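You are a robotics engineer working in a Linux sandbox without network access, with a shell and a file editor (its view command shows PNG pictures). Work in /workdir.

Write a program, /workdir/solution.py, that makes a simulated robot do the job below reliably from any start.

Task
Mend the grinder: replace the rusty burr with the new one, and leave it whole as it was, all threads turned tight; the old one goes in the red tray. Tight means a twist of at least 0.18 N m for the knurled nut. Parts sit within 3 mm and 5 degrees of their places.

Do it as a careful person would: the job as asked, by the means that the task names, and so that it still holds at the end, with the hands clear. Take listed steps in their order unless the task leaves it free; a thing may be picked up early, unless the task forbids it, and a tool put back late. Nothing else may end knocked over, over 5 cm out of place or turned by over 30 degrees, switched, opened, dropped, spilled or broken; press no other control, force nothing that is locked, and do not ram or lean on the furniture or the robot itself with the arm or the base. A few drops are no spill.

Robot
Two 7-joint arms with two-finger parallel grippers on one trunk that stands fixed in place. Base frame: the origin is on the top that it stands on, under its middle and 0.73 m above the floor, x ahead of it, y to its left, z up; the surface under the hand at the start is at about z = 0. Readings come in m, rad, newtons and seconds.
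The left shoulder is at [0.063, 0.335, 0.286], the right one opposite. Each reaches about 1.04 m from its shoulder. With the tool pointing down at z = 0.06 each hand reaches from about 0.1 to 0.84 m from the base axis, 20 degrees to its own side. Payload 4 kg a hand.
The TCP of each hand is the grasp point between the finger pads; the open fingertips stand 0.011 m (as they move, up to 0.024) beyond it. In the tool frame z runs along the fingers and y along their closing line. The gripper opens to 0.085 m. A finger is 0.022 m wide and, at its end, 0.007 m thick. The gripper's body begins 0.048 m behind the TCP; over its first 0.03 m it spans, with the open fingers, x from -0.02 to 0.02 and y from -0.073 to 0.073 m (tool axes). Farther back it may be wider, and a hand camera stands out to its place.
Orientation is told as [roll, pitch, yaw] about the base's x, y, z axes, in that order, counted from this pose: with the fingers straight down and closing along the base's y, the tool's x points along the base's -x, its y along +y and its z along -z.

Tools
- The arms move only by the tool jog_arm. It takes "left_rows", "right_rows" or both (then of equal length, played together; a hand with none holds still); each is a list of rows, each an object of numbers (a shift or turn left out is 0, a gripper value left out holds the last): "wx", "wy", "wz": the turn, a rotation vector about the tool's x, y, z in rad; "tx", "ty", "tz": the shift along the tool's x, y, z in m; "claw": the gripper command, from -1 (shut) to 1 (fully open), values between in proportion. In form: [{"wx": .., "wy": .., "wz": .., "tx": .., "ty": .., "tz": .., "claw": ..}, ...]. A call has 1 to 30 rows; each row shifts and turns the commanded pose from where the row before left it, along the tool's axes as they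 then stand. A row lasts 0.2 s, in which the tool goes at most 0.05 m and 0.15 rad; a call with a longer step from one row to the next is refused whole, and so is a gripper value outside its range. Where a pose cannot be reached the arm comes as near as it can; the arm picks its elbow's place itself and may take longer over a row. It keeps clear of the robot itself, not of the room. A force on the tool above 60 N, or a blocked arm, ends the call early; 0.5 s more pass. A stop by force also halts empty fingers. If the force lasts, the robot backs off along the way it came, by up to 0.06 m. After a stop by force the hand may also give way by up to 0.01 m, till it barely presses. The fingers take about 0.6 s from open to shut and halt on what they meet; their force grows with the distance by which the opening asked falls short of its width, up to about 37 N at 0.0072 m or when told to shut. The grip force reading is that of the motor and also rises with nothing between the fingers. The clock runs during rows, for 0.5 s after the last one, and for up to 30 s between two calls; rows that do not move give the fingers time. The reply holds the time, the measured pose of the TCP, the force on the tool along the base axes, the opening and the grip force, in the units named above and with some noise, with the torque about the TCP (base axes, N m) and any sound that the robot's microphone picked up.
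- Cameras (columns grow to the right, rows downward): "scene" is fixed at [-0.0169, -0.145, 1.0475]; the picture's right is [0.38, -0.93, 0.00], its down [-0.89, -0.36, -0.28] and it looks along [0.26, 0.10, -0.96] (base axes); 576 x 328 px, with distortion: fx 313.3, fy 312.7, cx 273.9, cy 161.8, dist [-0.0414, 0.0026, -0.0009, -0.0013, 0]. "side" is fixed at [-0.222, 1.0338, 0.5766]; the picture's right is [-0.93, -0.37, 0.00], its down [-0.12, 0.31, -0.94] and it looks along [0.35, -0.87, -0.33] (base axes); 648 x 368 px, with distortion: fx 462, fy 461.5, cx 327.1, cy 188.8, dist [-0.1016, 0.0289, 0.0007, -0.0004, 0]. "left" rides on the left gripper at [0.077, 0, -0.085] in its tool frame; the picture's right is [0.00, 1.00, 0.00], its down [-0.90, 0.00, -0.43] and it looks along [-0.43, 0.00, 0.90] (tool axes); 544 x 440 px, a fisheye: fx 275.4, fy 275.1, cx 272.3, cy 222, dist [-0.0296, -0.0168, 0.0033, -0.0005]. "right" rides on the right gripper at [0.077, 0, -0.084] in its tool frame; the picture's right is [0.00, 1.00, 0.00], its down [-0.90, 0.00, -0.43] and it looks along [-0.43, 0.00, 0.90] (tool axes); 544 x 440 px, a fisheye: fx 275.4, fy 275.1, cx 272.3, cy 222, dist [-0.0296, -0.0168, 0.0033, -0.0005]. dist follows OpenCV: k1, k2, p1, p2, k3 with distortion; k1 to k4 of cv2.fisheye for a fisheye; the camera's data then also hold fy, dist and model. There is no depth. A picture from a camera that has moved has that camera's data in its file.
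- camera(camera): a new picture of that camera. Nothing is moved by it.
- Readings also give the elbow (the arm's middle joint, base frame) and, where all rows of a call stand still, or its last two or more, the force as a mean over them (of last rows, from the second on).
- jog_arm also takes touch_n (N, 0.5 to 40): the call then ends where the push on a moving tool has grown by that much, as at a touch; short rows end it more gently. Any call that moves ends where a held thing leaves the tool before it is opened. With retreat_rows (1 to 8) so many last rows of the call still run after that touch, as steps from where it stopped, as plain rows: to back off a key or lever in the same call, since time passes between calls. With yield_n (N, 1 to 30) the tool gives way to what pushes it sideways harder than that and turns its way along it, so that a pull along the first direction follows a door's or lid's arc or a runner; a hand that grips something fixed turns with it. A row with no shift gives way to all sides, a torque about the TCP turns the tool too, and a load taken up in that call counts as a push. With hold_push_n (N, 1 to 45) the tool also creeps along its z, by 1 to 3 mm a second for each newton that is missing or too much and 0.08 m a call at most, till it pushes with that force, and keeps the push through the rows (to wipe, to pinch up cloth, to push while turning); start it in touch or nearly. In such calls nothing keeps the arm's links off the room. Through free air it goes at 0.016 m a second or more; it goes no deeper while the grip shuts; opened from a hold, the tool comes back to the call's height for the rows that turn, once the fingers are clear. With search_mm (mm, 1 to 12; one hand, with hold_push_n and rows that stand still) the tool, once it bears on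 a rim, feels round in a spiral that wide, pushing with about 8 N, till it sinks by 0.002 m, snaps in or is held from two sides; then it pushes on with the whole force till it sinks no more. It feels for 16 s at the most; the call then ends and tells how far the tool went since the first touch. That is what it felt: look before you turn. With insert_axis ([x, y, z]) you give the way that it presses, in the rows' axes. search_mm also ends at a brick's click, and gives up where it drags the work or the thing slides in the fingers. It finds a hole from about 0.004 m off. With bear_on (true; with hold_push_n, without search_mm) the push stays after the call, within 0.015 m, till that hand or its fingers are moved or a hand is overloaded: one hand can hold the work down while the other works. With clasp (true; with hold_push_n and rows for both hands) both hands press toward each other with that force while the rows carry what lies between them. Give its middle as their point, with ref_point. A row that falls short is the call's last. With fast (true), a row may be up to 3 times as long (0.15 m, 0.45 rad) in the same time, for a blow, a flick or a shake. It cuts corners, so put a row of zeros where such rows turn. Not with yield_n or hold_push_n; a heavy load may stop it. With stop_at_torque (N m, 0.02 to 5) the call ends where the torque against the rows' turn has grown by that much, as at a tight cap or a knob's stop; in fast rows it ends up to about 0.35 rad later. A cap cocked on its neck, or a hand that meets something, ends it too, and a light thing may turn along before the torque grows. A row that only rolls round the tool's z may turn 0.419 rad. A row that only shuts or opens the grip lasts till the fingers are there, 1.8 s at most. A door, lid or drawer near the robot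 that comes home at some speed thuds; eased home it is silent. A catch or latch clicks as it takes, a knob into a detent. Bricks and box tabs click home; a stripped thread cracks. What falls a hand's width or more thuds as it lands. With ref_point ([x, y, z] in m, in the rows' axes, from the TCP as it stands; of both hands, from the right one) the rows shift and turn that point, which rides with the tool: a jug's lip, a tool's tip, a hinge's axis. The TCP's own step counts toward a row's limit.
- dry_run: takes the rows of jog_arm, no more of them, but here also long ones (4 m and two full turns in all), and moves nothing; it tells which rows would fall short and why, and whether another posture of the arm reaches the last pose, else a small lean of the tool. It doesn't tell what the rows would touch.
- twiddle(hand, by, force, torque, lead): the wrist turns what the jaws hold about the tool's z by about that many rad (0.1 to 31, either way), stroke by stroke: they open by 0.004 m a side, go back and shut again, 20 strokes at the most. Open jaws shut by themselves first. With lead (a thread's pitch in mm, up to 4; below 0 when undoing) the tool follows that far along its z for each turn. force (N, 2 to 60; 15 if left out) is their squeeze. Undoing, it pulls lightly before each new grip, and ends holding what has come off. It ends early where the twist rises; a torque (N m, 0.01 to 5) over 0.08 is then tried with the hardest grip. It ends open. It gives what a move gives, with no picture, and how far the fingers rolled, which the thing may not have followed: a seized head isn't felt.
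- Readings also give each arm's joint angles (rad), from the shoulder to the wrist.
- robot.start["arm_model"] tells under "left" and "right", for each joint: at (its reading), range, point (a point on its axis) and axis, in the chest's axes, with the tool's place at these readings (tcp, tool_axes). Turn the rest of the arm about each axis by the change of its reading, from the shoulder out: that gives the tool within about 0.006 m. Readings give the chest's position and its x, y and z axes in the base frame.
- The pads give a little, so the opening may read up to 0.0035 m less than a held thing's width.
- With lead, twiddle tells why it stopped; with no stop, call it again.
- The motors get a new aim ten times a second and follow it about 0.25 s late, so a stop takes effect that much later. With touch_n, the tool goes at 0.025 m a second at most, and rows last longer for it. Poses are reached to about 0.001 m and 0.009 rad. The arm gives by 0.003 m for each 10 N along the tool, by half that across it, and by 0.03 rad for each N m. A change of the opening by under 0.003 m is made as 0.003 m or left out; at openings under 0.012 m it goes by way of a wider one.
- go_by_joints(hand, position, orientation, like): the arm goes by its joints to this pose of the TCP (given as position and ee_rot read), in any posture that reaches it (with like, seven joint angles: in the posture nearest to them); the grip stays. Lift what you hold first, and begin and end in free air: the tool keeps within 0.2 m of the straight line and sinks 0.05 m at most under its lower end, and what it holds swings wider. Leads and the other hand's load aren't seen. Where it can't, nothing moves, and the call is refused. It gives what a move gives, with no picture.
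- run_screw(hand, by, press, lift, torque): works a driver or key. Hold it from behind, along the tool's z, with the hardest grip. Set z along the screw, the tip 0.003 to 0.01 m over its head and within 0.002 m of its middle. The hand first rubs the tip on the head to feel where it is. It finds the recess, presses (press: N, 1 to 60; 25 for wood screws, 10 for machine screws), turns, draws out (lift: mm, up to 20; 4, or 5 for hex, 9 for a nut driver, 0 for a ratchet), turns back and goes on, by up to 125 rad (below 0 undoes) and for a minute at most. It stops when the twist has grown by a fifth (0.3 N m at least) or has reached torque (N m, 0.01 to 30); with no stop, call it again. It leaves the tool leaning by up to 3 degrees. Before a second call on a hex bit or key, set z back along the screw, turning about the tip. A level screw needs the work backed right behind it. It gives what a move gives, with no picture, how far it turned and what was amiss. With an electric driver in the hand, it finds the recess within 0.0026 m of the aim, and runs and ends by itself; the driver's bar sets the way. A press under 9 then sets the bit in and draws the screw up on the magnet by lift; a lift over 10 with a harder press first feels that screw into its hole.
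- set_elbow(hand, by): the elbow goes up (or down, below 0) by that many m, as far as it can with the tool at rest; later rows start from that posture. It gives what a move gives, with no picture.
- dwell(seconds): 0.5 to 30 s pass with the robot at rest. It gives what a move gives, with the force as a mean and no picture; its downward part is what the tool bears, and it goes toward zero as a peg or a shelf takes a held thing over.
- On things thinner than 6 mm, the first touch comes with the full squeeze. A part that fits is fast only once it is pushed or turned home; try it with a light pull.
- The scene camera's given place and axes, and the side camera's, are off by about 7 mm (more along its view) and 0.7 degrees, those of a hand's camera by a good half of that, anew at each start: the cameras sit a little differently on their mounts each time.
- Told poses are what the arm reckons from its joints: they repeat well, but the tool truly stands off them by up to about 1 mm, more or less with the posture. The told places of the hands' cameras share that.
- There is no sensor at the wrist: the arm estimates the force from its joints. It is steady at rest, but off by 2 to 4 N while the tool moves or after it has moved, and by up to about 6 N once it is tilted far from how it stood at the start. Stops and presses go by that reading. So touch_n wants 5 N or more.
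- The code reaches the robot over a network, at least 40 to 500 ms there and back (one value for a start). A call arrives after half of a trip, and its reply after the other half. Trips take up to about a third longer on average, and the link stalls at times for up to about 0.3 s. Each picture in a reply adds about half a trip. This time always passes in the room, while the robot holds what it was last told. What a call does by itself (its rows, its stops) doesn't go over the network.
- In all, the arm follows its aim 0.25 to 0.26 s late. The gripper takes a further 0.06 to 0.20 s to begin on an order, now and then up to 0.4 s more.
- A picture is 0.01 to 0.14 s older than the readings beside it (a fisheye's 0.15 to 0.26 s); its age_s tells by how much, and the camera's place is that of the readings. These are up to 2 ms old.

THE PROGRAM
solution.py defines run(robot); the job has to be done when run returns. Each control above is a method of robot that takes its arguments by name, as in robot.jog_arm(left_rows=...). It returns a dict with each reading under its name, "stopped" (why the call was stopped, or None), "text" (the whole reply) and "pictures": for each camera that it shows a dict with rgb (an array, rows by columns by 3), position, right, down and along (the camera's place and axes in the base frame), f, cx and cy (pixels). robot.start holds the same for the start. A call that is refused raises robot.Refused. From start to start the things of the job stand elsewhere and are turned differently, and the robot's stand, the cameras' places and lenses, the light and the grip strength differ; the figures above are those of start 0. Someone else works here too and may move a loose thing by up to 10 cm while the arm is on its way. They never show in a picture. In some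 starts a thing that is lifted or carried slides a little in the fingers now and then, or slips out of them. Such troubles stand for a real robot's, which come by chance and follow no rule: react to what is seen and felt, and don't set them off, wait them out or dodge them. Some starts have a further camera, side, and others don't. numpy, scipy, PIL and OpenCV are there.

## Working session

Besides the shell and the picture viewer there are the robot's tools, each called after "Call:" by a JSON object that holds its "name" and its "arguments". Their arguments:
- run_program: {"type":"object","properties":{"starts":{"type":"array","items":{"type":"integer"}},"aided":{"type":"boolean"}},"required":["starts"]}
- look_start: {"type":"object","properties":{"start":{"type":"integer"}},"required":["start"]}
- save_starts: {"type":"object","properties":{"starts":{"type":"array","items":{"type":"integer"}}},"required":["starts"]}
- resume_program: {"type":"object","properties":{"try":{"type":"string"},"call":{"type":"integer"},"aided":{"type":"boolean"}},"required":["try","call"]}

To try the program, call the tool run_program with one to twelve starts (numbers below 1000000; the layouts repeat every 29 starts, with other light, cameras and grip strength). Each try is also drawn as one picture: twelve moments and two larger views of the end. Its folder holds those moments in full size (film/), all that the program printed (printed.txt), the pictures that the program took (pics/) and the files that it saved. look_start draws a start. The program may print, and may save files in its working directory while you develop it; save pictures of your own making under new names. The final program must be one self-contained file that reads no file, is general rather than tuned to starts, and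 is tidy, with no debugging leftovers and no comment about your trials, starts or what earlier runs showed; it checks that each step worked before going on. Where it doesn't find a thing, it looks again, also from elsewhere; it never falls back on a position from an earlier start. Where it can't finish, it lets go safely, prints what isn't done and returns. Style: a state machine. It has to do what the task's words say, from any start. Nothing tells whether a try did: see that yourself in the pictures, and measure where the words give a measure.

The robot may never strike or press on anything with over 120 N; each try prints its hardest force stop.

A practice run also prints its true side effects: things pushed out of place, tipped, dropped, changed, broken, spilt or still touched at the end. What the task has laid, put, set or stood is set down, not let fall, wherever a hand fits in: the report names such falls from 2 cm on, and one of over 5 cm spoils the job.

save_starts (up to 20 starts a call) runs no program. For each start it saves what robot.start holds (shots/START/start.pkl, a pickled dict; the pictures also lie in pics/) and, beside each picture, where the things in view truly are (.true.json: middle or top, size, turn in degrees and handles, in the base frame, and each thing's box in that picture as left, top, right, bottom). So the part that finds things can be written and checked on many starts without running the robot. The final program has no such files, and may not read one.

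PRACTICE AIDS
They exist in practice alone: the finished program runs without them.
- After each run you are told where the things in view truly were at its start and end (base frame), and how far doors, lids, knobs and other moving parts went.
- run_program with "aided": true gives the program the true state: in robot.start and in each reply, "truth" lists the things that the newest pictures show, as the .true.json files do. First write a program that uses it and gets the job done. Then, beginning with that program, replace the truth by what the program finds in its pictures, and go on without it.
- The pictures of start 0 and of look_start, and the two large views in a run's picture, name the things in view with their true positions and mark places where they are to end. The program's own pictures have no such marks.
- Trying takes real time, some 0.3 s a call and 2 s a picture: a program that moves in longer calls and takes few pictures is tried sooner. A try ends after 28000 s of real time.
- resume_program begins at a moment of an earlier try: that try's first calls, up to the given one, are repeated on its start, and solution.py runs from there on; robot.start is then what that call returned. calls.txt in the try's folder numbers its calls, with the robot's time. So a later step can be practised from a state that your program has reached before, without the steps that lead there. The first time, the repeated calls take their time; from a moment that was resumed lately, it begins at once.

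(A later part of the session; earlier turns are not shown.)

Call:
{"name": "run_program", "arguments": {"starts": [3,2,27,16,8,18], "aided": true}}

```text
start 3: the program ran to its end; ended at 301 s after 196 calls; force stops 0; side effects: none; picture: runs/010_start3/film.png
truly, at the start (base frame, m): iron spice grinder middle [0.318, -0.028, 0.089], turned 107.0 degrees; new burr middle [0.224, 0.248, 0.019], turned -105.0 degrees; ring burr middle [0.318, -0.028, 0.082], turned 107.0 degrees; brass hopper middle [0.318, -0.028, 0.112], turned 107.0 degrees; hopper lid middle [0.318, -0.028, 0.14], turned 107.0 degrees; grinder crank middle [0.306, 0.008, 0.17], turned 107.0 degrees; knurled nut middle [0.318, -0.028, 0.172], turned 107.0 degrees; scrap top [0.209, -0.283, 0.004], turned -108.0 degrees; grinder leaflet middle [0.549, -0.026, 0.303], turned -90.0 degrees; coffee mill crank middle [0.648, 0.27, 0.358], turned to -0.0 degrees (shut 0.0, open 360.0); coffee mill drawer middle [0.59, 0.243, 0.214], slid to -0.0 (shut 0.0, open 0.07); coffee mill middle [0.59, 0.27, 0.253], turned 0.0 degrees; red tray middle [0.209, -0.283, 0.011], turned -108.0 degrees
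truly, at the end (base frame, m): iron spice grinder middle [0.318, -0.027, 0.089], turned -28.0 degrees; new burr middle [0.224, 0.248, 0.019], turned -105.0 degrees; ring burr middle [0.318, -0.027, 0.082], turned -28.0 degrees; brass hopper middle [0.318, -0.027, 0.112], turned -28.0 degrees; hopper lid middle [0.318, -0.027, 0.14], turned -29.0 degrees; grinder crank middle [0.35, -0.046, 0.17], turned -30.0 degrees; knurled nut middle [0.318, -0.027, 0.172], turned -66.0 degrees; scrap top [0.209, -0.283, 0.004], turned -108.0 degrees; grinder leaflet middle [0.549, -0.026, 0.303], turned -90.0 degrees; pepper mill crank middle [0.585, 0.51, 0.314], turned to 0.0 degrees (shut 0.0, open 360.0); pepper mill middle [0.55, 0.51, 0.23], turned 0.0 degrees; red tray middle [0.209, -0.283, 0.011], turned -108.0 degrees; blue spares dish middle [0.224, 0.248, 0.006], turned -105.0 degrees; coffee mill drawer middle [0.59, 0.243, 0.214], slid to -0.0 (shut 0.0, open 0.07); coffee mill crank middle [0.648, 0.27, 0.358], turned to -0.0 degrees (shut 0.0, open 360.0); coffee mill middle [0.59, 0.27, 0.253], turned 0.0 degrees
truly, parts that move: coffee mill crank turns from 0 (shut) to 360 (open) degrees: -0 at the start, -0 to -0 on the way, -0 at the end; coffee mill drawer slides from 0 (shut) to 70 (open) mm: -0 at the start, -0 to -0 on the way, -0 at the end; pepper mill crank turns from 0 (shut) to 360 (open) degrees: 0 at the start, 0 to 0 on the way, 0 at the end
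0,-1.9] STOP:fingers rolled: 2.915 | strokes: 3 | stopped: the twist at the wrist rose to the torque asked for
TR 0.2 iron spic [0.318, -0.028, 0.089] y107.0 grinder c [0.306, 0.008, 0.17] y108.0 knurled n [0.318, -0.028, 0.172] y91.0
  #30 216s twid {hand: right,by: 4,force: 25,torque: 0.3,lead: 1.25} [318.1,-28.5,191.2] [0.0,-0.2,115.6] F[0.0,0.1,-0.6] Tz-0.06 g39.6 q[0.9,0.3,0.1,-2.0] STOP:fingers rolled: 0.017 | strokes: 2 | stopped: the twist at the wrist rose to the torque asked for
TR 0.3 iron spic [0.318, -0.028, 0.089] y107.0 grinder c [0.306, 0.008, 0.17] y108.0 knurled n [0.318, -0.028, 0.172] y79.0
  #31 228s twid {hand: right,by: 4,force: 25,torque: 0.3,lead: 1.25} [317.8,-28.2,191.2] [0.0,-0.3,113.4] F[2.1,0.3,-0.4] Tz0.06 g38.7 q[0.9,0.3,0.1,-2.0] STOP:fingers rolled: 0.017 | strokes: 2 | stopped: the twist at the wrist rose to the torque asked for
TR 0.3 iron spic [0.318, -0.028, 0.089] y107.0 grinder c [0.306, 0.008, 0.17] y108.0 knurled n [0.318, -0.028, 0.172] y77.0
  #32 240s twid {hand: right,by: 4,force: 25,torque: 0.4,lead: 1.25} [318.1,-28.3,191.5] [-0.1,-0.4,109.5] F[0.2,-0.1,-0.7] Tz0.05 g38.7 q[0.9,0.3,0.1,-2.0] STOP:fingers rolled: 0.017 | strokes: 2 | stopped: the twist at the wrist rose to the torque asked for
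TR 0.4 iron spic [0.318, -0.028, 0.089] y107.0 grinder c [0.306, 0.008, 0.17] y108.0 knurled n [0.318, -0.028, 0.172] y74.0
  #33 252s twid {hand: right,by: 4,force: 25,torque: 0.5,lead: 1.25} [318.0,-28.4,191.4] [-0.1,-0.4,106.1] F[0.2,-0.4,-1.5] Tz0.07 g39.3 q[0.9,0.3,0.1,-2.1] STOP:fingers rolled: 0.017 | strokes: 2 | stopped: the twist at the wrist rose to the torque asked for
TR 0.5 iron spic [0.318, -0.028, 0.089] y107.0 grinder c [0.306, 0.008, 0.17] y107.0 knurled n [0.318, -0.028, 0.172] y74.0
  #34 277s twid {hand: right,by: 4,force: 25,torque: 0.7,lead: 1.25} [318.0,-28.4,190.8] [0.2,-0.3,59.1] F[-0.4,-0.8,-1.1] Tz0.01 g38.7 q[1.4,0.4,0.7,-2.6] >>fingers rolled: 3.997 | strokes: 3
TR 0.7 iron spic [0.318, -0.028, 0.089] y57.0 grinder c [0.339, 0.003, 0.17] y56.0 knurled n [0.318, -0.028, 0.172] y20.0
  #35 300s twid {hand: right,by: 4,force: 25,torque: 1.0,lead: 1.25} [317.7,-27.3,190.2] [0.4,-0.4,11.8] F[1.0,0.0,-1.1] Tz0.01 g39.3 q[1.7,0.6,1.4,-3.1] >>fingers rolled: 3.997 | strokes: 2
TR 1.0 iron spic [0.318, -0.027, 0.089] y-28.0 grinder c [0.35, -0.046, 0.17] y-30.0 knurled n [0.318, -0.027, 0.172] y-66.0
  #36 301s 2  [318.0,-27.5,240.8] [0.4,-0.5,11.8] F[0.6,-0.5,-2.4] Tz-0.08 g39.3 q[1.8,0.7,1.5,-3.1]

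start 2: the program ran to its end; ended at 339 s after 198 calls; force stops 0; side effects: none; picture: runs/010_start2/film.png
truly, at the start (base frame, m): iron spice grinder middle [0.215, -0.005, 0.089], turned 90.0 degrees; new burr middle [0.204, 0.248, 0.019], turned -75.0 degrees; ring burr middle [0.215, -0.005, 0.082], turned 90.0 degrees; brass hopper middle [0.215, -0.005, 0.112], turned 90.0 degrees; hopper lid middle [0.215, -0.005, 0.14], turned 90.0 degrees; grinder crank middle [0.215, 0.033, 0.17], turned 90.0 degrees; knurled nut middle [0.215, -0.005, 0.172], turned 90.0 degrees; scrap top [0.206, -0.269, 0.004], turned -104.0 degrees; grinder leaflet middle [0.557, -0.025, 0.303], turned -90.0 degrees; coffee mill drawer middle [0.59, 0.243, 0.214], slid to -0.0 (shut 0.0, open 0.07); coffee mill crank middle [0.648, 0.27, 0.358], turned to -0.0 degrees (shut 0.0, open 360.0); coffee mill middle [0.59, 0.27, 0.253], turned 0.0 degrees; red tray middle [0.206, -0.269, 0.011], turned -104.0 degrees; sponge middle [0.72, 0.17, 0.186], turned 170.0 degrees
truly, at the end (base frame, m): iron spice grinder middle [0.215, -0.003, 0.089], turned 47.0 degrees; new burr middle [0.204, 0.248, 0.019], turned -75.0 degrees; ring burr middle [0.215, -0.003, 0.082], turned 46.0 degrees; brass hopper middle [0.215, -0.003, 0.112], turned 46.0 degrees; hopper lid middle [0.215, -0.003, 0.14], turned 45.0 degrees; grinder crank middle [0.242, 0.022, 0.17], turned 44.0 degrees; knurled nut middle [0.215, -0.003, 0.172], turned 13.0 degrees; scrap top [0.206, -0.269, 0.004], turned -104.0 degrees; pepper mill crank middle [0.585, 0.51, 0.314], turned to 0.0 degrees (shut 0.0, open 360.0); pepper mill middle [0.55, 0.51, 0.23], turned 0.0 degrees; grinder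 leaflet middle [0.557, -0.025, 0.303], turned -90.0 degrees; blue spares dish middle [0.204, 0.248, 0.006], turned -75.0 degrees; red tray middle [0.206, -0.269, 0.011], turned -104.0 degrees; coffee mill crank middle [0.648, 0.27, 0.358], turned to -0.0 degrees (shut 0.0, open 360.0); coffee mill middle [0.59, 0.27, 0.253], turned 0.0 degrees; coffee mill drawer middle [0.59, 0.243, 0.214], slid to -0.0 (shut 0.0, open 0.07)
truly, parts that move: coffee mill drawer slides from 0 (shut) to 70 (open) mm: -0 at the start, -0 to -0 on the way, -0 at the end; coffee mill crank turns from 0 (shut) to 360 (open) degrees: -0 at the start, -0 to -0 on the way, -0 at the end; pepper mill crank turns from 0 (shut) to 360 (open) degrees: 0 at the start, 0 to 0 on the way, 0 at the end
.3,-5.3,191.2] [0.1,0.0,142.4] F[0.0,1.7,-0.5] Tz-0.01 g39.4 q[0.9,0.3,-0.3,-1.9] STOP:fingers rolled: 2.147 | strokes: 3 | stopped: the twist at the wrist rose to the torque asked for
TR 0.2 iron spic [0.215, -0.005, 0.089] y90.0 grinder c [0.215, 0.032, 0.17] y90.0 knurled n [0.215, -0.005, 0.172] y78.0
  #31 218s twid {hand: right,by: 4,force: 25,torque: 0.3,lead: 1.25} [215.3,-5.5,191.2] [0.0,0.1,135.3] F[-0.5,1.0,-0.3] Tz-0.07 g40.1 q[0.9,0.3,-0.2,-2.0] STOP:fingers rolled: 0.017 | strokes: 2 | stopped: the twist at the wrist rose to the torque asked for
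TR 0.3 iron spic [0.215, -0.005, 0.089] y90.0 grinder c [0.215, 0.032, 0.17] y90.0 knurled n [0.215, -0.005, 0.172] y64.0
  #32 230s twid {hand: right,by: 4,force: 25,torque: 0.3,lead: 1.25} [215.6,-5.8,191.1] [0.1,0.1,133.2] F[-0.3,-1.3,-0.6] Tz-0.03 g38.8 q[0.9,0.3,-0.2,-2.0] STOP:fingers rolled: 0.017 | strokes: 2 | stopped: the twist at the wrist rose to the torque asked for
TR 0.3 iron spic [0.215, -0.005, 0.089] y90.0 grinder c [0.215, 0.032, 0.17] y90.0 knurled n [0.215, -0.005, 0.172] y62.0
  #33 242s twid {hand: right,by: 4,force: 25,torque: 0.4,lead: 1.25} [215.2,-5.4,191.0] [0.0,0.2,131.2] F[0.8,0.7,0.5] Tz0.0 g38.8 q[0.9,0.3,-0.2,-2.1] STOP:fingers rolled: 0.017 | strokes: 2 | stopped: the twist at the wrist rose to the torque asked for
TR 0.4 iron spic [0.215, -0.005, 0.089] y90.0 grinder c [0.215, 0.032, 0.17] y90.0 knurled n [0.215, -0.005, 0.172] y62.0
  #34 292s twid {hand: right,by: 4,force: 25,torque: 0.5,lead: 1.25} [215.7,-5.9,189.8] [-0.2,-0.4,-120.2] F[-0.4,0.2,-0.3] Tz-0.02 g38.8 q[0.7,0.3,-0.6,-0.3] >>fingers rolled: 3.997 | strokes: 6
TR 0.5 iron spic [0.215, -0.005, 0.089] y90.0 grinder c [0.216, 0.032, 0.17] y88.0 knurled n [0.215, -0.005, 0.172] y59.0
  #35 314s twid {hand: right,by: 4,force: 25,torque: 0.7,lead: 1.25} [213.5,-4.0,187.7] [0.2,-0.3,-167.5] F[1.1,-1.1,0.6] Tz-0.14 g38.8 q[0.9,0.3,-0.3,-1.0] >>fingers rolled: 3.997 | strokes: 3
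TR 0.7 iron spic [0.215, -0.003, 0.089] y47.0 grinder c [0.242, 0.023, 0.17] y45.0 knurled n [0.215, -0.003, 0.172] y15.0
  #36 338s twid {hand: right,by: 4,force: 25,torque: 1.0,lead: 1.25} [217.3,-5.0,186.7] [0.0,-0.1,145.5] F[-1.7,1.3,-0.8] Tz-0.11 g38.4 q[1.0,0.3,-0.2,-1.8] >>fingers rolled: 3.997 | strokes: 3
TR 1.0 iron spic [0.215, -0.003, 0.089] y47.0 grinder c [0.242, 0.022, 0.17] y44.0 knurled n [0.215, -0.003, 0.172] y13.0
  #37 339s 2  [216.9,-5.4,237.1] [-0.1,-0.1,145.5] F[-0.8,0.2,-0.9] Tz-0.16 g38.4 q[1.0,0.2,-0.2,-1.8]

start 27: the program ran to its end; ended at 404 s after 198 calls; force stops 0; side effects: none; picture: runs/010_start27/film.png
truly, at the start (base frame, m): iron spice grinder middle [0.371, 0.084, 0.089], turned 120.0 degrees; new burr middle [0.254, 0.23, 0.019], turned -94.0 degrees; ring burr middle [0.371, 0.084, 0.082], turned 120.0 degrees; brass hopper middle [0.371, 0.084, 0.112], turned 120.0 degrees; hopper lid middle [0.371, 0.084, 0.14], turned 120.0 degrees; grinder crank middle [0.352, 0.116, 0.17], turned 120.0 degrees; knurled nut middle [0.371, 0.084, 0.172], turned 120.0 degrees; scrap top [0.22, -0.277, 0.004], turned -123.0 degrees; coffee mill middle [0.64, 0.27, 0.253], turned 0.0 degrees; coffee mill drawer middle [0.64, 0.243, 0.214], slid to -0.0 (shut 0.0, open 0.07); coffee mill crank middle [0.698, 0.27, 0.358], turned to -0.0 degrees (shut 0.0, open 360.0); grinder leaflet middle [0.607, -0.025, 0.303], turned -90.0 degrees; pepper mill crank middle [0.635, 0.51, 0.314], turned to 0.0 degrees (shut 0.0, open 360.0); pepper mill middle [0.6, 0.51, 0.23], turned 0.0 degrees; sponge middle [0.77, 0.17, 0.186], turned 170.0 degrees; blue spares dish middle [0.254, 0.23, 0.006], turned -94.0 degrees
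truly, at the end (base frame, m): iron spice grinder middle [0.369, 0.084, 0.089], turned 99.0 degrees; new burr middle [0.254, 0.23, 0.019], turned -94.0 degrees; ring burr middle [0.369, 0.084, 0.082], turned 98.0 degrees; brass hopper middle [0.369, 0.084, 0.112], turned 98.0 degrees; hopper lid middle [0.369, 0.084, 0.14], turned 98.0 degrees; grinder crank middle [0.365, 0.121, 0.17], turned 96.0 degrees; knurled nut middle [0.369, 0.084, 0.172], turned 65.0 degrees; scrap top [0.22, -0.277, 0.004], turned -123.0 degrees; grinder leaflet middle [0.607, -0.025, 0.303], turned -90.0 degrees; blue spares dish middle [0.254, 0.23, 0.006], turned -94.0 degrees; coffee mill drawer middle [0.64, 0.243, 0.214], slid to -0.0 (shut 0.0, open 0.07); coffee mill middle [0.64, 0.27, 0.253], turned 0.0 degrees; pepper mill crank middle [0.635, 0.51, 0.314], turned to 0.0 degrees (shut 0.0, open 360.0); pepper mill middle [0.6, 0.51, 0.23], turned 0.0 degrees; coffee mill crank middle [0.698, 0.27, 0.358], turned to -0.0 degrees (shut 0.0, open 360.0); sponge middle [0.77, 0.17, 0.186], turned 170.0 degrees
truly, parts that move: coffee mill drawer slides from 0 (shut) to 70 (open) mm: -0 at the start, -0 to -0 on the way, -0 at the end; coffee mill crank turns from 0 (shut) to 360 (open) degrees: -0 at the start, -0 to -0 on the way, -0 at the end; pepper mill crank turns from 0 (shut) to 360 (open) degrees: 0 at the start, 0 to 0 on the way, 0 at the end
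d: 1.25} [370.2,84.7,191.6] [0.2,0.1,134.4] F[-1.1,0.1,-0.9] Tz-0.04 g38.4 q[0.8,0.6,-0.2,-1.8] STOP:fingers rolled: 2.461 | strokes: 3 | stopped: the twist at the wrist rose to the torque asked for
TR 0.2 iron spic [0.371, 0.084, 0.089] y120.0 grinder c [0.352, 0.116, 0.17] y120.0 knurled n [0.371, 0.084, 0.172] y107.0
  #31 287s twid {hand: right,by: 4,force: 25,torque: 0.3,lead: 1.25} [370.2,84.7,191.6] [0.1,0.2,128.9] F[-0.2,0.0,-0.4] Tz0.08 g40.0 q[0.9,0.6,-0.1,-1.9] STOP:fingers rolled: 0.017 | strokes: 2 | stopped: the twist at the wrist rose to the torque asked for
TR 0.3 iron spic [0.371, 0.084, 0.089] y120.0 grinder c [0.352, 0.116, 0.17] y120.0 knurled n [0.371, 0.084, 0.172] y94.0
  #32 300s twid {hand: right,by: 4,force: 25,torque: 0.3,lead: 1.25} [370.3,84.5,191.5] [0.1,0.1,126.5] F[-0.1,0.0,-1.1] Tz-0.13 g38.7 q[0.9,0.6,-0.1,-1.9] STOP:fingers rolled: 0.035 | strokes: 2 | stopped: the twist at the wrist rose to the torque asked for
TR 0.3 iron spic [0.371, 0.084, 0.089] y120.0 grinder c [0.352, 0.116, 0.17] y120.0 knurled n [0.371, 0.084, 0.172] y91.0
  #33 312s twid {hand: right,by: 4,force: 25,torque: 0.4,lead: 1.25} [370.0,84.9,191.4] [0.0,0.1,124.2] F[0.4,0.3,-1.3] Tz-0.1 g38.7 q[0.9,0.6,-0.1,-1.9] STOP:fingers rolled: 0.017 | strokes: 2 | stopped: the twist at the wrist rose to the torque asked for
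TR 0.4 iron spic [0.371, 0.084, 0.089] y120.0 grinder c [0.352, 0.116, 0.17] y120.0 knurled n [0.371, 0.084, 0.172] y91.0
  #34 345s twid {hand: right,by: 4,force: 25,torque: 0.5,lead: 1.25} [369.8,84.6,191.1] [0.1,0.2,64.8] F[-0.3,0.6,-0.6] Tz-0.05 g38.7 q[1.2,0.6,0.5,-2.7] >>fingers rolled: 3.997 | strokes: 5
TR 0.5 iron spic [0.371, 0.084, 0.089] y120.0 grinder c [0.353, 0.116, 0.17] y119.0 knurled n [0.371, 0.084, 0.172] y88.0
  #35 379s twid {hand: right,by: 4,force: 25,torque: 0.7,lead: 1.25} [370.9,84.8,190.6] [0.0,-0.2,-162.8] F[-1.0,0.8,-0.7] Tz-0.1 g40.0 q[0.9,0.6,0.0,-0.6] >>fingers rolled: 3.997 | strokes: 3
TR 0.7 iron spic [0.371, 0.084, 0.089] y120.0 grinder c [0.353, 0.117, 0.17] y118.0 knurled n [0.371, 0.084, 0.172] y87.0
  #36 402s twid {hand: right,by: 4,force: 25,torque: 1.0,lead: 1.25} [369.2,84.0,188.0] [0.2,0.1,149.2] F[1.1,0.3,-0.7] Tz-0.18 g39.6 q[1.0,0.6,0.2,-1.4] >>fingers rolled: 3.997 | strokes: 3
TR 1.0 iron spic [0.369, 0.084, 0.089] y99.0 grinder c [0.365, 0.121, 0.17] y96.0 knurled n [0.369, 0.084, 0.172] y65.0
  #37 404s 2  [369.0,83.5,239.0] [0.1,0.1,149.2] F[0.6,0.8,-0.4] Tz-0.08 g39.6 q[1.0,0.5,0.2,-1.4]

start 16: the program ran to its end; ended at 336 s after 200 calls; force stops 0; side effects: none; picture: runs/010_start16/film.png
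truly, at the start (base frame, m): iron spice grinder middle [0.289, 0.103, 0.089], turned 90.0 degrees; new burr middle [0.197, 0.246, 0.019], turned -87.0 degrees; ring burr middle [0.289, 0.103, 0.082], turned 90.0 degrees; brass hopper middle [0.289, 0.103, 0.112], turned 90.0 degrees; hopper lid middle [0.289, 0.103, 0.14], turned 90.0 degrees; grinder crank middle [0.289, 0.14, 0.17], turned 90.0 degrees; knurled nut middle [0.289, 0.103, 0.172], turned 90.0 degrees; scrap top [0.192, -0.282, 0.004], turned -107.0 degrees; pepper mill crank middle [0.585, 0.51, 0.314], turned to 0.0 degrees (shut 0.0, open 360.0); pepper mill middle [0.55, 0.51, 0.23], turned 0.0 degrees; coffee mill crank middle [0.648, 0.27, 0.358], turned to -0.0 degrees (shut 0.0, open 360.0); grinder leaflet middle [0.557, -0.025, 0.303], turned -90.0 degrees; coffee mill middle [0.59, 0.27, 0.253], turned 0.0 degrees; coffee mill drawer middle [0.59, 0.243, 0.214], slid to -0.0 (shut 0.0, open 0.07); citrus press ram middle [0.85, 0.349, 0.401], slid to 0.0003 (shut 0.0, open 0.036); sponge middle [0.72, 0.17, 0.186], turned 170.0 degrees
truly, at the end (base frame, m): iron spice grinder middle [0.289, 0.103, 0.089], turned 89.0 degrees; new burr middle [0.197, 0.246, 0.019], turned -87.0 degrees; ring burr middle [0.289, 0.103, 0.082], turned 89.0 degrees; brass hopper middle [0.289, 0.103, 0.112], turned 89.0 degrees; hopper lid middle [0.289, 0.103, 0.14], turned 88.0 degrees; grinder crank middle [0.291, 0.14, 0.17], turned 87.0 degrees; knurled nut middle [0.289, 0.103, 0.172], turned 56.0 degrees; scrap top [0.192, -0.282, 0.004], turned -107.0 degrees; grinder leaflet middle [0.557, -0.025, 0.303], turned -90.0 degrees; blue spares dish middle [0.197, 0.246, 0.006], turned -87.0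 degrees; pepper mill crank middle [0.585, 0.51, 0.314], turned to 0.0 degrees (shut 0.0, open 360.0); pepper mill middle [0.55, 0.51, 0.23], turned 0.0 degrees; coffee mill drawer middle [0.59, 0.243, 0.214], slid to -0.0 (shut 0.0, open 0.07); coffee mill middle [0.59, 0.27, 0.253], turned 0.0 degrees; coffee mill crank middle [0.648, 0.27, 0.358], turned to -0.0 degrees (shut 0.0, open 360.0); sponge middle [0.72, 0.17, 0.186], turned 170.0 degrees
truly, parts that move: pepper mill crank turns from 0 (shut) to 360 (open) degrees: 0 at the start, 0 to 0 on the way, 0 at the end; coffee mill crank turns from 0 (shut) to 360 (open) degrees: -0 at the start, -0 to -0 on the way, -0 at the end; coffee mill drawer slides from 0 (shut) to 70 (open) mm: -0 at the start, -0 to -0 on the way, -0 at the end; citrus press ram slides from 0 (shut) to 36 (open) mm: 0.3 at the start, 0.3 to 0.3 on the way, 0.3 at the end
0.5] Tz-0.02 g39.7 q[1.1,0.5,-0.0,-1.8] STOP:fingers rolled: 2.583 | strokes: 3 | stopped: the twist at the wrist rose to the torque asked for
TR 0.2 iron spic [0.289, 0.103, 0.089] y90.0 grinder c [0.289, 0.14, 0.17] y90.0 knurled n [0.289, 0.103, 0.172] y77.0
  #33 219s twid {hand: right,by: 4,force: 25,torque: 0.3,lead: 1.25} [290.0,102.8,191.8] [0.5,0.1,134.8] F[-0.5,-0.1,-0.5] Tz-0.06 g39.9 q[1.1,0.5,0.0,-1.9] STOP:fingers rolled: 0.035 | strokes: 2 | stopped: the twist at the wrist rose to the torque asked for
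TR 0.3 iron spic [0.289, 0.103, 0.089] y90.0 grinder c [0.289, 0.14, 0.17] y90.0 knurled n [0.289, 0.103, 0.172] y65.0
  #34 230s twid {hand: right,by: 4,force: 25,torque: 0.3,lead: 1.25} [289.7,103.1,191.8] [0.3,0.1,133.5] F[0.2,-0.6,0.2] Tz-0.13 g38.9 q[1.1,0.5,0.0,-1.9] STOP:fingers rolled: 0.017 | strokes: 2 | stopped: the twist at the wrist rose to the torque asked for
TR 0.3 iron spic [0.289, 0.103, 0.089] y90.0 grinder c [0.289, 0.14, 0.17] y90.0 knurled n [0.289, 0.103, 0.172] y62.0
  #35 258s twid {hand: right,by: 4,force: 25,torque: 0.4,lead: 1.25} [289.0,103.1,191.9] [0.2,-0.7,-157.7] F[0.4,1.6,-0.6] Tz0.07 g39.3 q[1.2,0.5,0.3,-0.6] STOP:fingers rolled: 1.955 | strokes: 4 | stopped: the twist at the wrist rose to the torque asked for
TR 0.4 iron spic [0.289, 0.103, 0.089] y90.0 grinder c [0.29, 0.14, 0.17] y89.0 knurled n [0.289, 0.103, 0.172] y61.0
  #36 282s twid {hand: right,by: 4,force: 25,torque: 0.5,lead: 1.25} [288.9,102.8,191.9] [0.9,-0.4,154.3] F[-2.0,-0.4,-0.7] Tz0.19 g38.9 q[1.3,0.5,0.4,-1.3] >>fingers rolled: 3.997 | strokes: 3
TR 0.5 iron spic [0.289, 0.103, 0.089] y90.0 grinder c [0.29, 0.14, 0.17] y88.0 knurled n [0.289, 0.103, 0.172] y59.0
  #37 314s twid {hand: right,by: 4,force: 25,torque: 0.7,lead: 1.25} [289.4,103.3,192.4] [0.7,-0.2,148.7] F[0.3,-0.2,1.8] Tz-0.11 g40.7 q[1.3,0.6,0.4,-1.4] STOP:fingers rolled: 2.566 | strokes: 4 | stopped: it turns too hard,or the strokes slip,at about 0.63 N m
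TR 0.7 iron spic [0.289, 0.103, 0.089] y89.0 grinder c [0.291, 0.14, 0.17] y87.0 knurled n [0.289, 0.103, 0.172] y57.0
  #38 335s twid {hand: right,by: 4,force: 25,torque: 1.0,lead: 1.25} [290.4,102.5,192.1] [0.6,0.3,101.2] F[0.1,-0.3,0.2] Tz-0.02 g40.7 q[1.4,0.6,0.5,-2.2] >>fingers rolled: 3.997 | strokes: 3
TR 1.0 iron spic [0.289, 0.103, 0.089] y89.0 grinder c [0.291, 0.14, 0.17] y87.0 knurled n [0.289, 0.103, 0.172] y56.0
  #39 336s 2  [290.2,102.8,242.1] [0.6,0.4,101.2] F[-0.5,-0.4,0.2] Tz0.02 g40.7 q[1.4,0.5,0.5,-2.2]

start 8: the program ran to its end; ended at 429 s after 199 calls; force stops 0; side effects: none; picture: runs/010_start8/film.png
truly, at the start (base frame, m): iron spice grinder middle [0.322, 0.016, 0.089], turned 118.0 degrees; new burr middle [0.214, 0.275, 0.019], turned -97.0 degrees; ring burr middle [0.322, 0.016, 0.082], turned 118.0 degrees; brass hopper middle [0.322, 0.016, 0.112], turned 118.0 degrees; hopper lid middle [0.322, 0.016, 0.14], turned 118.0 degrees; grinder crank middle [0.304, 0.05, 0.17], turned 118.0 degrees; knurled nut middle [0.322, 0.016, 0.172], turned 118.0 degrees; scrap top [0.201, -0.258, 0.004], turned -98.0 degrees; coffee mill drawer middle [0.59, 0.243, 0.214], slid to -0.0 (shut 0.0, open 0.07); coffee mill crank middle [0.648, 0.27, 0.358], turned to -0.0 degrees (shut 0.0, open 360.0); coffee mill middle [0.59, 0.27, 0.253], turned 0.0 degrees; grinder leaflet middle [0.557, -0.025, 0.303], turned -90.0 degrees; sponge middle [0.72, 0.17, 0.186], turned 170.0 degrees; pepper mill crank middle [0.585, 0.51, 0.314], turned to 0.0 degrees (shut 0.0, open 360.0); pepper mill middle [0.55, 0.51, 0.23], turned 0.0 degrees; red tray middle [0.201, -0.258, 0.011], turned -98.0 degrees
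truly, at the end (base frame, m): iron spice grinder middle [0.322, 0.016, 0.089], turned 117.0 degrees; new burr middle [0.214, 0.275, 0.019], turned -97.0 degrees; ring burr middle [0.322, 0.016, 0.082], turned 117.0 degrees; brass hopper middle [0.322, 0.016, 0.112], turned 116.0 degrees; hopper lid middle [0.322, 0.016, 0.14], turned 116.0 degrees; grinder crank middle [0.307, 0.05, 0.17], turned 115.0 degrees; knurled nut middle [0.322, 0.016, 0.172], turned 83.0 degrees; scrap top [0.201, -0.258, 0.004], turned -98.0 degrees; grinder leaflet middle [0.557, -0.025, 0.303], turned -90.0 degrees; pepper mill crank middle [0.585, 0.51, 0.314], turned to 0.0 degrees (shut 0.0, open 360.0); pepper mill middle [0.55, 0.51, 0.23], turned 0.0 degrees; coffee mill drawer middle [0.59, 0.243, 0.214], slid to -0.0 (shut 0.0, open 0.07); blue spares dish middle [0.214, 0.275, 0.006], turned -97.0 degrees; coffee mill middle [0.59, 0.27, 0.253], turned 0.0 degrees; red tray middle [0.201, -0.258, 0.011], turned -98.0 degrees; coffee mill crank middle [0.648, 0.27, 0.358], turned to -0.0 degrees (shut 0.0, open 360.0)
truly, parts that move: coffee mill drawer slides from 0 (shut) to 70 (open) mm: -0 at the start, -0 to -0 on the way, -0 at the end; coffee mill crank turns from 0 (shut) to 360 (open) degrees: -0 at the start, -0 to -0 on the way, -0 at the end; pepper mill crank turns from 0 (shut) to 360 (open) degrees: 0 at the start, 0 to 0 on the way, 0 at the end
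s: 3 | stopped: the twist at the wrist rose to the torque asked for
TR 0.2 iron spic [0.322, 0.016, 0.089] y118.0 grinder c [0.304, 0.049, 0.17] y118.0 knurled n [0.322, 0.016, 0.172] y104.0
  #32 299s twid {hand: right,by: 4,force: 25,torque: 0.3,lead: 1.25} [322.8,15.7,191.7] [-0.1,-0.1,126.9] F[0.4,-0.6,0.2] Tz0.02 g40.0 q[0.9,0.4,0.0,-1.8] STOP:fingers rolled: 0.017 | strokes: 2 | stopped: the twist at the wrist rose to the torque asked for
TR 0.3 iron spic [0.322, 0.016, 0.089] y118.0 grinder c [0.305, 0.049, 0.17] y118.0 knurled n [0.322, 0.016, 0.172] y92.0
  #33 312s twid {hand: right,by: 4,force: 25,torque: 0.3,lead: 1.25} [322.7,15.8,191.6] [0.0,-0.1,125.5] F[0.3,-0.4,-0.7] Tz-0.07 g38.7 q[0.9,0.4,0.0,-1.9] STOP:fingers rolled: 0.017 | strokes: 2 | stopped: the twist at the wrist rose to the torque asked for
TR 0.3 iron spic [0.322, 0.016, 0.089] y118.0 grinder c [0.305, 0.049, 0.17] y118.0 knurled n [0.322, 0.016, 0.172] y90.0
  #34 325s twid {hand: right,by: 4,force: 25,torque: 0.4,lead: 1.25} [322.9,15.6,191.7] [0.0,-0.1,123.1] F[0.2,0.5,0.2] Tz0.27 g38.7 q[0.9,0.4,0.0,-1.9] STOP:fingers rolled: 0.017 | strokes: 2 | stopped: the twist at the wrist rose to the torque asked for
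TR 0.4 iron spic [0.322, 0.016, 0.089] y118.0 grinder c [0.305, 0.049, 0.17] y118.0 knurled n [0.322, 0.016, 0.172] y90.0
  #35 366s twid {hand: right,by: 4,force: 25,torque: 0.5,lead: 1.25} [321.9,16.2,192.2] [-0.1,0.0,154.9] F[-0.1,1.1,-0.7] Tz0.08 g39.3 q[1.4,0.5,0.6,-1.1] STOP:fingers rolled: 2.478 | strokes: 5 | stopped: the twist at the wrist rose to the torque asked for
TR 0.5 iron spic [0.322, 0.016, 0.089] y117.0 grinder c [0.306, 0.05, 0.17] y116.0 knurled n [0.322, 0.016, 0.172] y86.0
  #36 402s twid {hand: right,by: 4,force: 25,torque: 0.7,lead: 1.25} [321.8,16.6,192.6] [-0.1,0.0,143.4] F[0.3,0.1,-0.7] Tz0.22 g38.7 q[1.3,0.4,0.6,-1.3] STOP:fingers rolled: 2.67 | strokes: 4 | stopped: it turns too hard,or the strokes slip,at about 0.65 N m
TR 0.7 iron spic [0.322, 0.016, 0.089] y117.0 grinder c [0.306, 0.05, 0.17] y115.0 knurled n [0.322, 0.016, 0.172] y85.0
  #37 426s twid {hand: right,by: 4,force: 25,torque: 1.0,lead: 1.25} [322.0,17.5,193.1] [0.1,-0.3,95.5] F[0.4,1.3,-0.8] Tz-0.01 g40.8 q[1.3,0.4,0.6,-2.1] >>fingers rolled: 3.997 | strokes: 3
TR 1.0 iron spic [0.322, 0.016, 0.089] y117.0 grinder c [0.307, 0.05, 0.17] y115.0 knurled n [0.322, 0.016, 0.172] y83.0
  #38 428s 2  [321.4,17.5,243.8] [0.1,-0.4,95.5] F[1.0,0.8,-0.6] Tz0.01 g40.8 q[1.3,0.4,0.6,-2.2]

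start 18: the program ran to its end; ended at 389 s after 200 calls; force stops 0; side effects: none; picture: runs/010_start18/film.png
truly, at the start (base frame, m): iron spice grinder middle [0.217, 0.01, 0.089], turned 94.0 degrees; new burr middle [0.207, 0.258, 0.019], turned -115.0 degrees; ring burr middle [0.217, 0.01, 0.082], turned 94.0 degrees; brass hopper middle [0.217, 0.01, 0.112], turned 94.0 degrees; hopper lid middle [0.217, 0.01, 0.14], turned 94.0 degrees; grinder crank middle [0.215, 0.048, 0.17], turned 94.0 degrees; knurled nut middle [0.217, 0.01, 0.172], turned 94.0 degrees; scrap top [0.201, -0.298, 0.004], turned -72.0 degrees; grinder leaflet middle [0.557, -0.025, 0.303], turned -90.0 degrees; coffee mill drawer middle [0.59, 0.243, 0.214], slid to -0.0 (shut 0.0, open 0.07); coffee mill crank middle [0.648, 0.27, 0.358], turned to -0.0 degrees (shut 0.0, open 360.0); coffee mill middle [0.59, 0.27, 0.253], turned 0.0 degrees; red tray middle [0.201, -0.298, 0.011], turned -72.0 degrees; porcelain door knob middle [0.395, -0.328, -0.102], turned -90.0 degrees
truly, at the end (base frame, m): iron spice grinder middle [0.217, 0.01, 0.089], turned 93.0 degrees; new burr middle [0.207, 0.258, 0.019], turned -115.0 degrees; ring burr middle [0.217, 0.01, 0.082], turned 93.0 degrees; brass hopper middle [0.217, 0.01, 0.112], turned 92.0 degrees; hopper lid middle [0.217, 0.01, 0.14], turned 92.0 degrees; grinder crank middle [0.217, 0.047, 0.17], turned 91.0 degrees; knurled nut middle [0.217, 0.01, 0.172], turned 60.0 degrees; scrap top [0.201, -0.298, 0.004], turned -72.0 degrees; pepper mill crank middle [0.585, 0.51, 0.314], turned to 0.0 degrees (shut 0.0, open 360.0); pepper mill middle [0.55, 0.51, 0.23], turned 0.0 degrees; grinder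 leaflet middle [0.557, -0.025, 0.303], turned -90.0 degrees; blue spares dish middle [0.207, 0.258, 0.006], turned -115.0 degrees; red tray middle [0.201, -0.298, 0.011], turned -72.0 degrees; coffee mill crank middle [0.648, 0.27, 0.358], turned to -0.0 degrees (shut 0.0, open 360.0); coffee mill middle [0.59, 0.27, 0.253], turned 0.0 degrees; coffee mill drawer middle [0.59, 0.243, 0.214], slid to -0.0 (shut 0.0, open 0.07)
truly, parts that move: coffee mill drawer slides from 0 (shut) to 70 (open) mm: -0 at the start, -0 to -0 on the way, -0 at the end; coffee mill crank turns from 0 (shut) to 360 (open) degrees: -0 at the start, -0 to -0 on the way, -0 at the end; pepper mill crank turns from 0 (shut) to 360 (open) degrees: 0 at the start, 0 to 0 on the way, 0 at the end
 4,force: 25,torque: 0.2,lead: 1.25} [216.6,10.1,193.0] [-0.4,-0.3,143.9] F[2.3,0.5,-0.2] Tz0.11 g39.6 q[0.8,0.3,-0.4,-1.9] STOP:fingers rolled: 2.147 | strokes: 3 | stopped: the twist at the wrist rose to the torque asked for
TR 0.2 iron spic [0.217, 0.01, 0.089] y94.0 grinder c [0.215, 0.047, 0.17] y94.0 knurled n [0.217, 0.01, 0.172] y80.0
  #33 277s twid {hand: right,by: 4,force: 25,torque: 0.3,lead: 1.25} [216.6,10.0,192.9] [-0.4,-0.2,137.3] F[1.9,0.0,0.0] Tz0.12 g40.0 q[0.9,0.3,-0.3,-2.0] STOP:fingers rolled: 0.035 | strokes: 2 | stopped: the twist at the wrist rose to the torque asked for
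TR 0.3 iron spic [0.217, 0.01, 0.089] y94.0 grinder c [0.215, 0.047, 0.17] y93.0 knurled n [0.217, 0.01, 0.172] y66.0
  #34 290s twid {hand: right,by: 4,force: 25,torque: 0.3,lead: 1.25} [216.6,10.5,192.9] [-0.3,-0.2,136.3] F[3.3,-0.9,-0.7] Tz0.13 g38.9 q[0.9,0.3,-0.3,-2.0] STOP:fingers rolled: 0.0 | strokes: 2 | stopped: the twist at the wrist rose to the torque asked for
TR 0.3 iron spic [0.217, 0.01, 0.089] y94.0 grinder c [0.215, 0.047, 0.17] y93.0 knurled n [0.217, 0.01, 0.172] y66.0
  #35 302s twid {hand: right,by: 4,force: 25,torque: 0.4,lead: 1.25} [216.5,10.8,192.7] [-0.1,-0.2,133.7] F[3.6,0.0,-0.4] Tz0.03 g39.1 q[0.9,0.3,-0.3,-2.1] STOP:fingers rolled: 0.017 | strokes: 2 | stopped: the twist at the wrist rose to the torque asked for
TR 0.4 iron spic [0.217, 0.01, 0.089] y94.0 grinder c [0.215, 0.047, 0.17] y93.0 knurled n [0.217, 0.01, 0.172] y65.0
  #36 334s twid {hand: right,by: 4,force: 25,torque: 0.5,lead: 1.25} [216.9,10.9,191.0] [0.0,-0.4,72.8] F[1.3,0.3,-0.3] Tz0.09 g39.6 q[1.2,0.3,0.1,-3.0] >>fingers rolled: 3.997 | strokes: 4
TR 0.5 iron spic [0.217, 0.01, 0.089] y93.0 grinder c [0.216, 0.047, 0.17] y92.0 knurled n [0.217, 0.01, 0.172] y63.0
  #37 365s twid {hand: right,by: 4,force: 25,torque: 0.7,lead: 1.25} [216.8,9.9,190.4] [-0.6,0.5,-155.5] F[1.4,0.1,-0.2] Tz0.01 g40.0 q[0.9,0.3,-0.4,-0.8] >>fingers rolled: 3.997 | strokes: 3
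TR 0.7 iron spic [0.217, 0.01, 0.089] y93.0 grinder c [0.216, 0.047, 0.17] y91.0 knurled n [0.217, 0.01, 0.172] y62.0
  #38 387s twid {hand: right,by: 4,force: 25,torque: 1.0,lead: 1.25} [216.7,9.7,189.9] [-1.1,-0.5,157.1] F[2.8,1.6,1.1] Tz0.15 g38.9 q[1.0,0.3,-0.2,-1.6] >>fingers rolled: 3.997 | strokes: 3
TR 1.0 iron spic [0.217, 0.01, 0.089] y93.0 grinder c [0.217, 0.047, 0.17] y91.0 knurled n [0.217, 0.01, 0.172] y60.0
  #39 388s 2  [216.9,10.1,239.8] [-1.2,-0.5,157.2] F[3.1,1.5,0.4] Tz0.1 g38.9 q[1.0,0.2,-0.2,-1.6]
```

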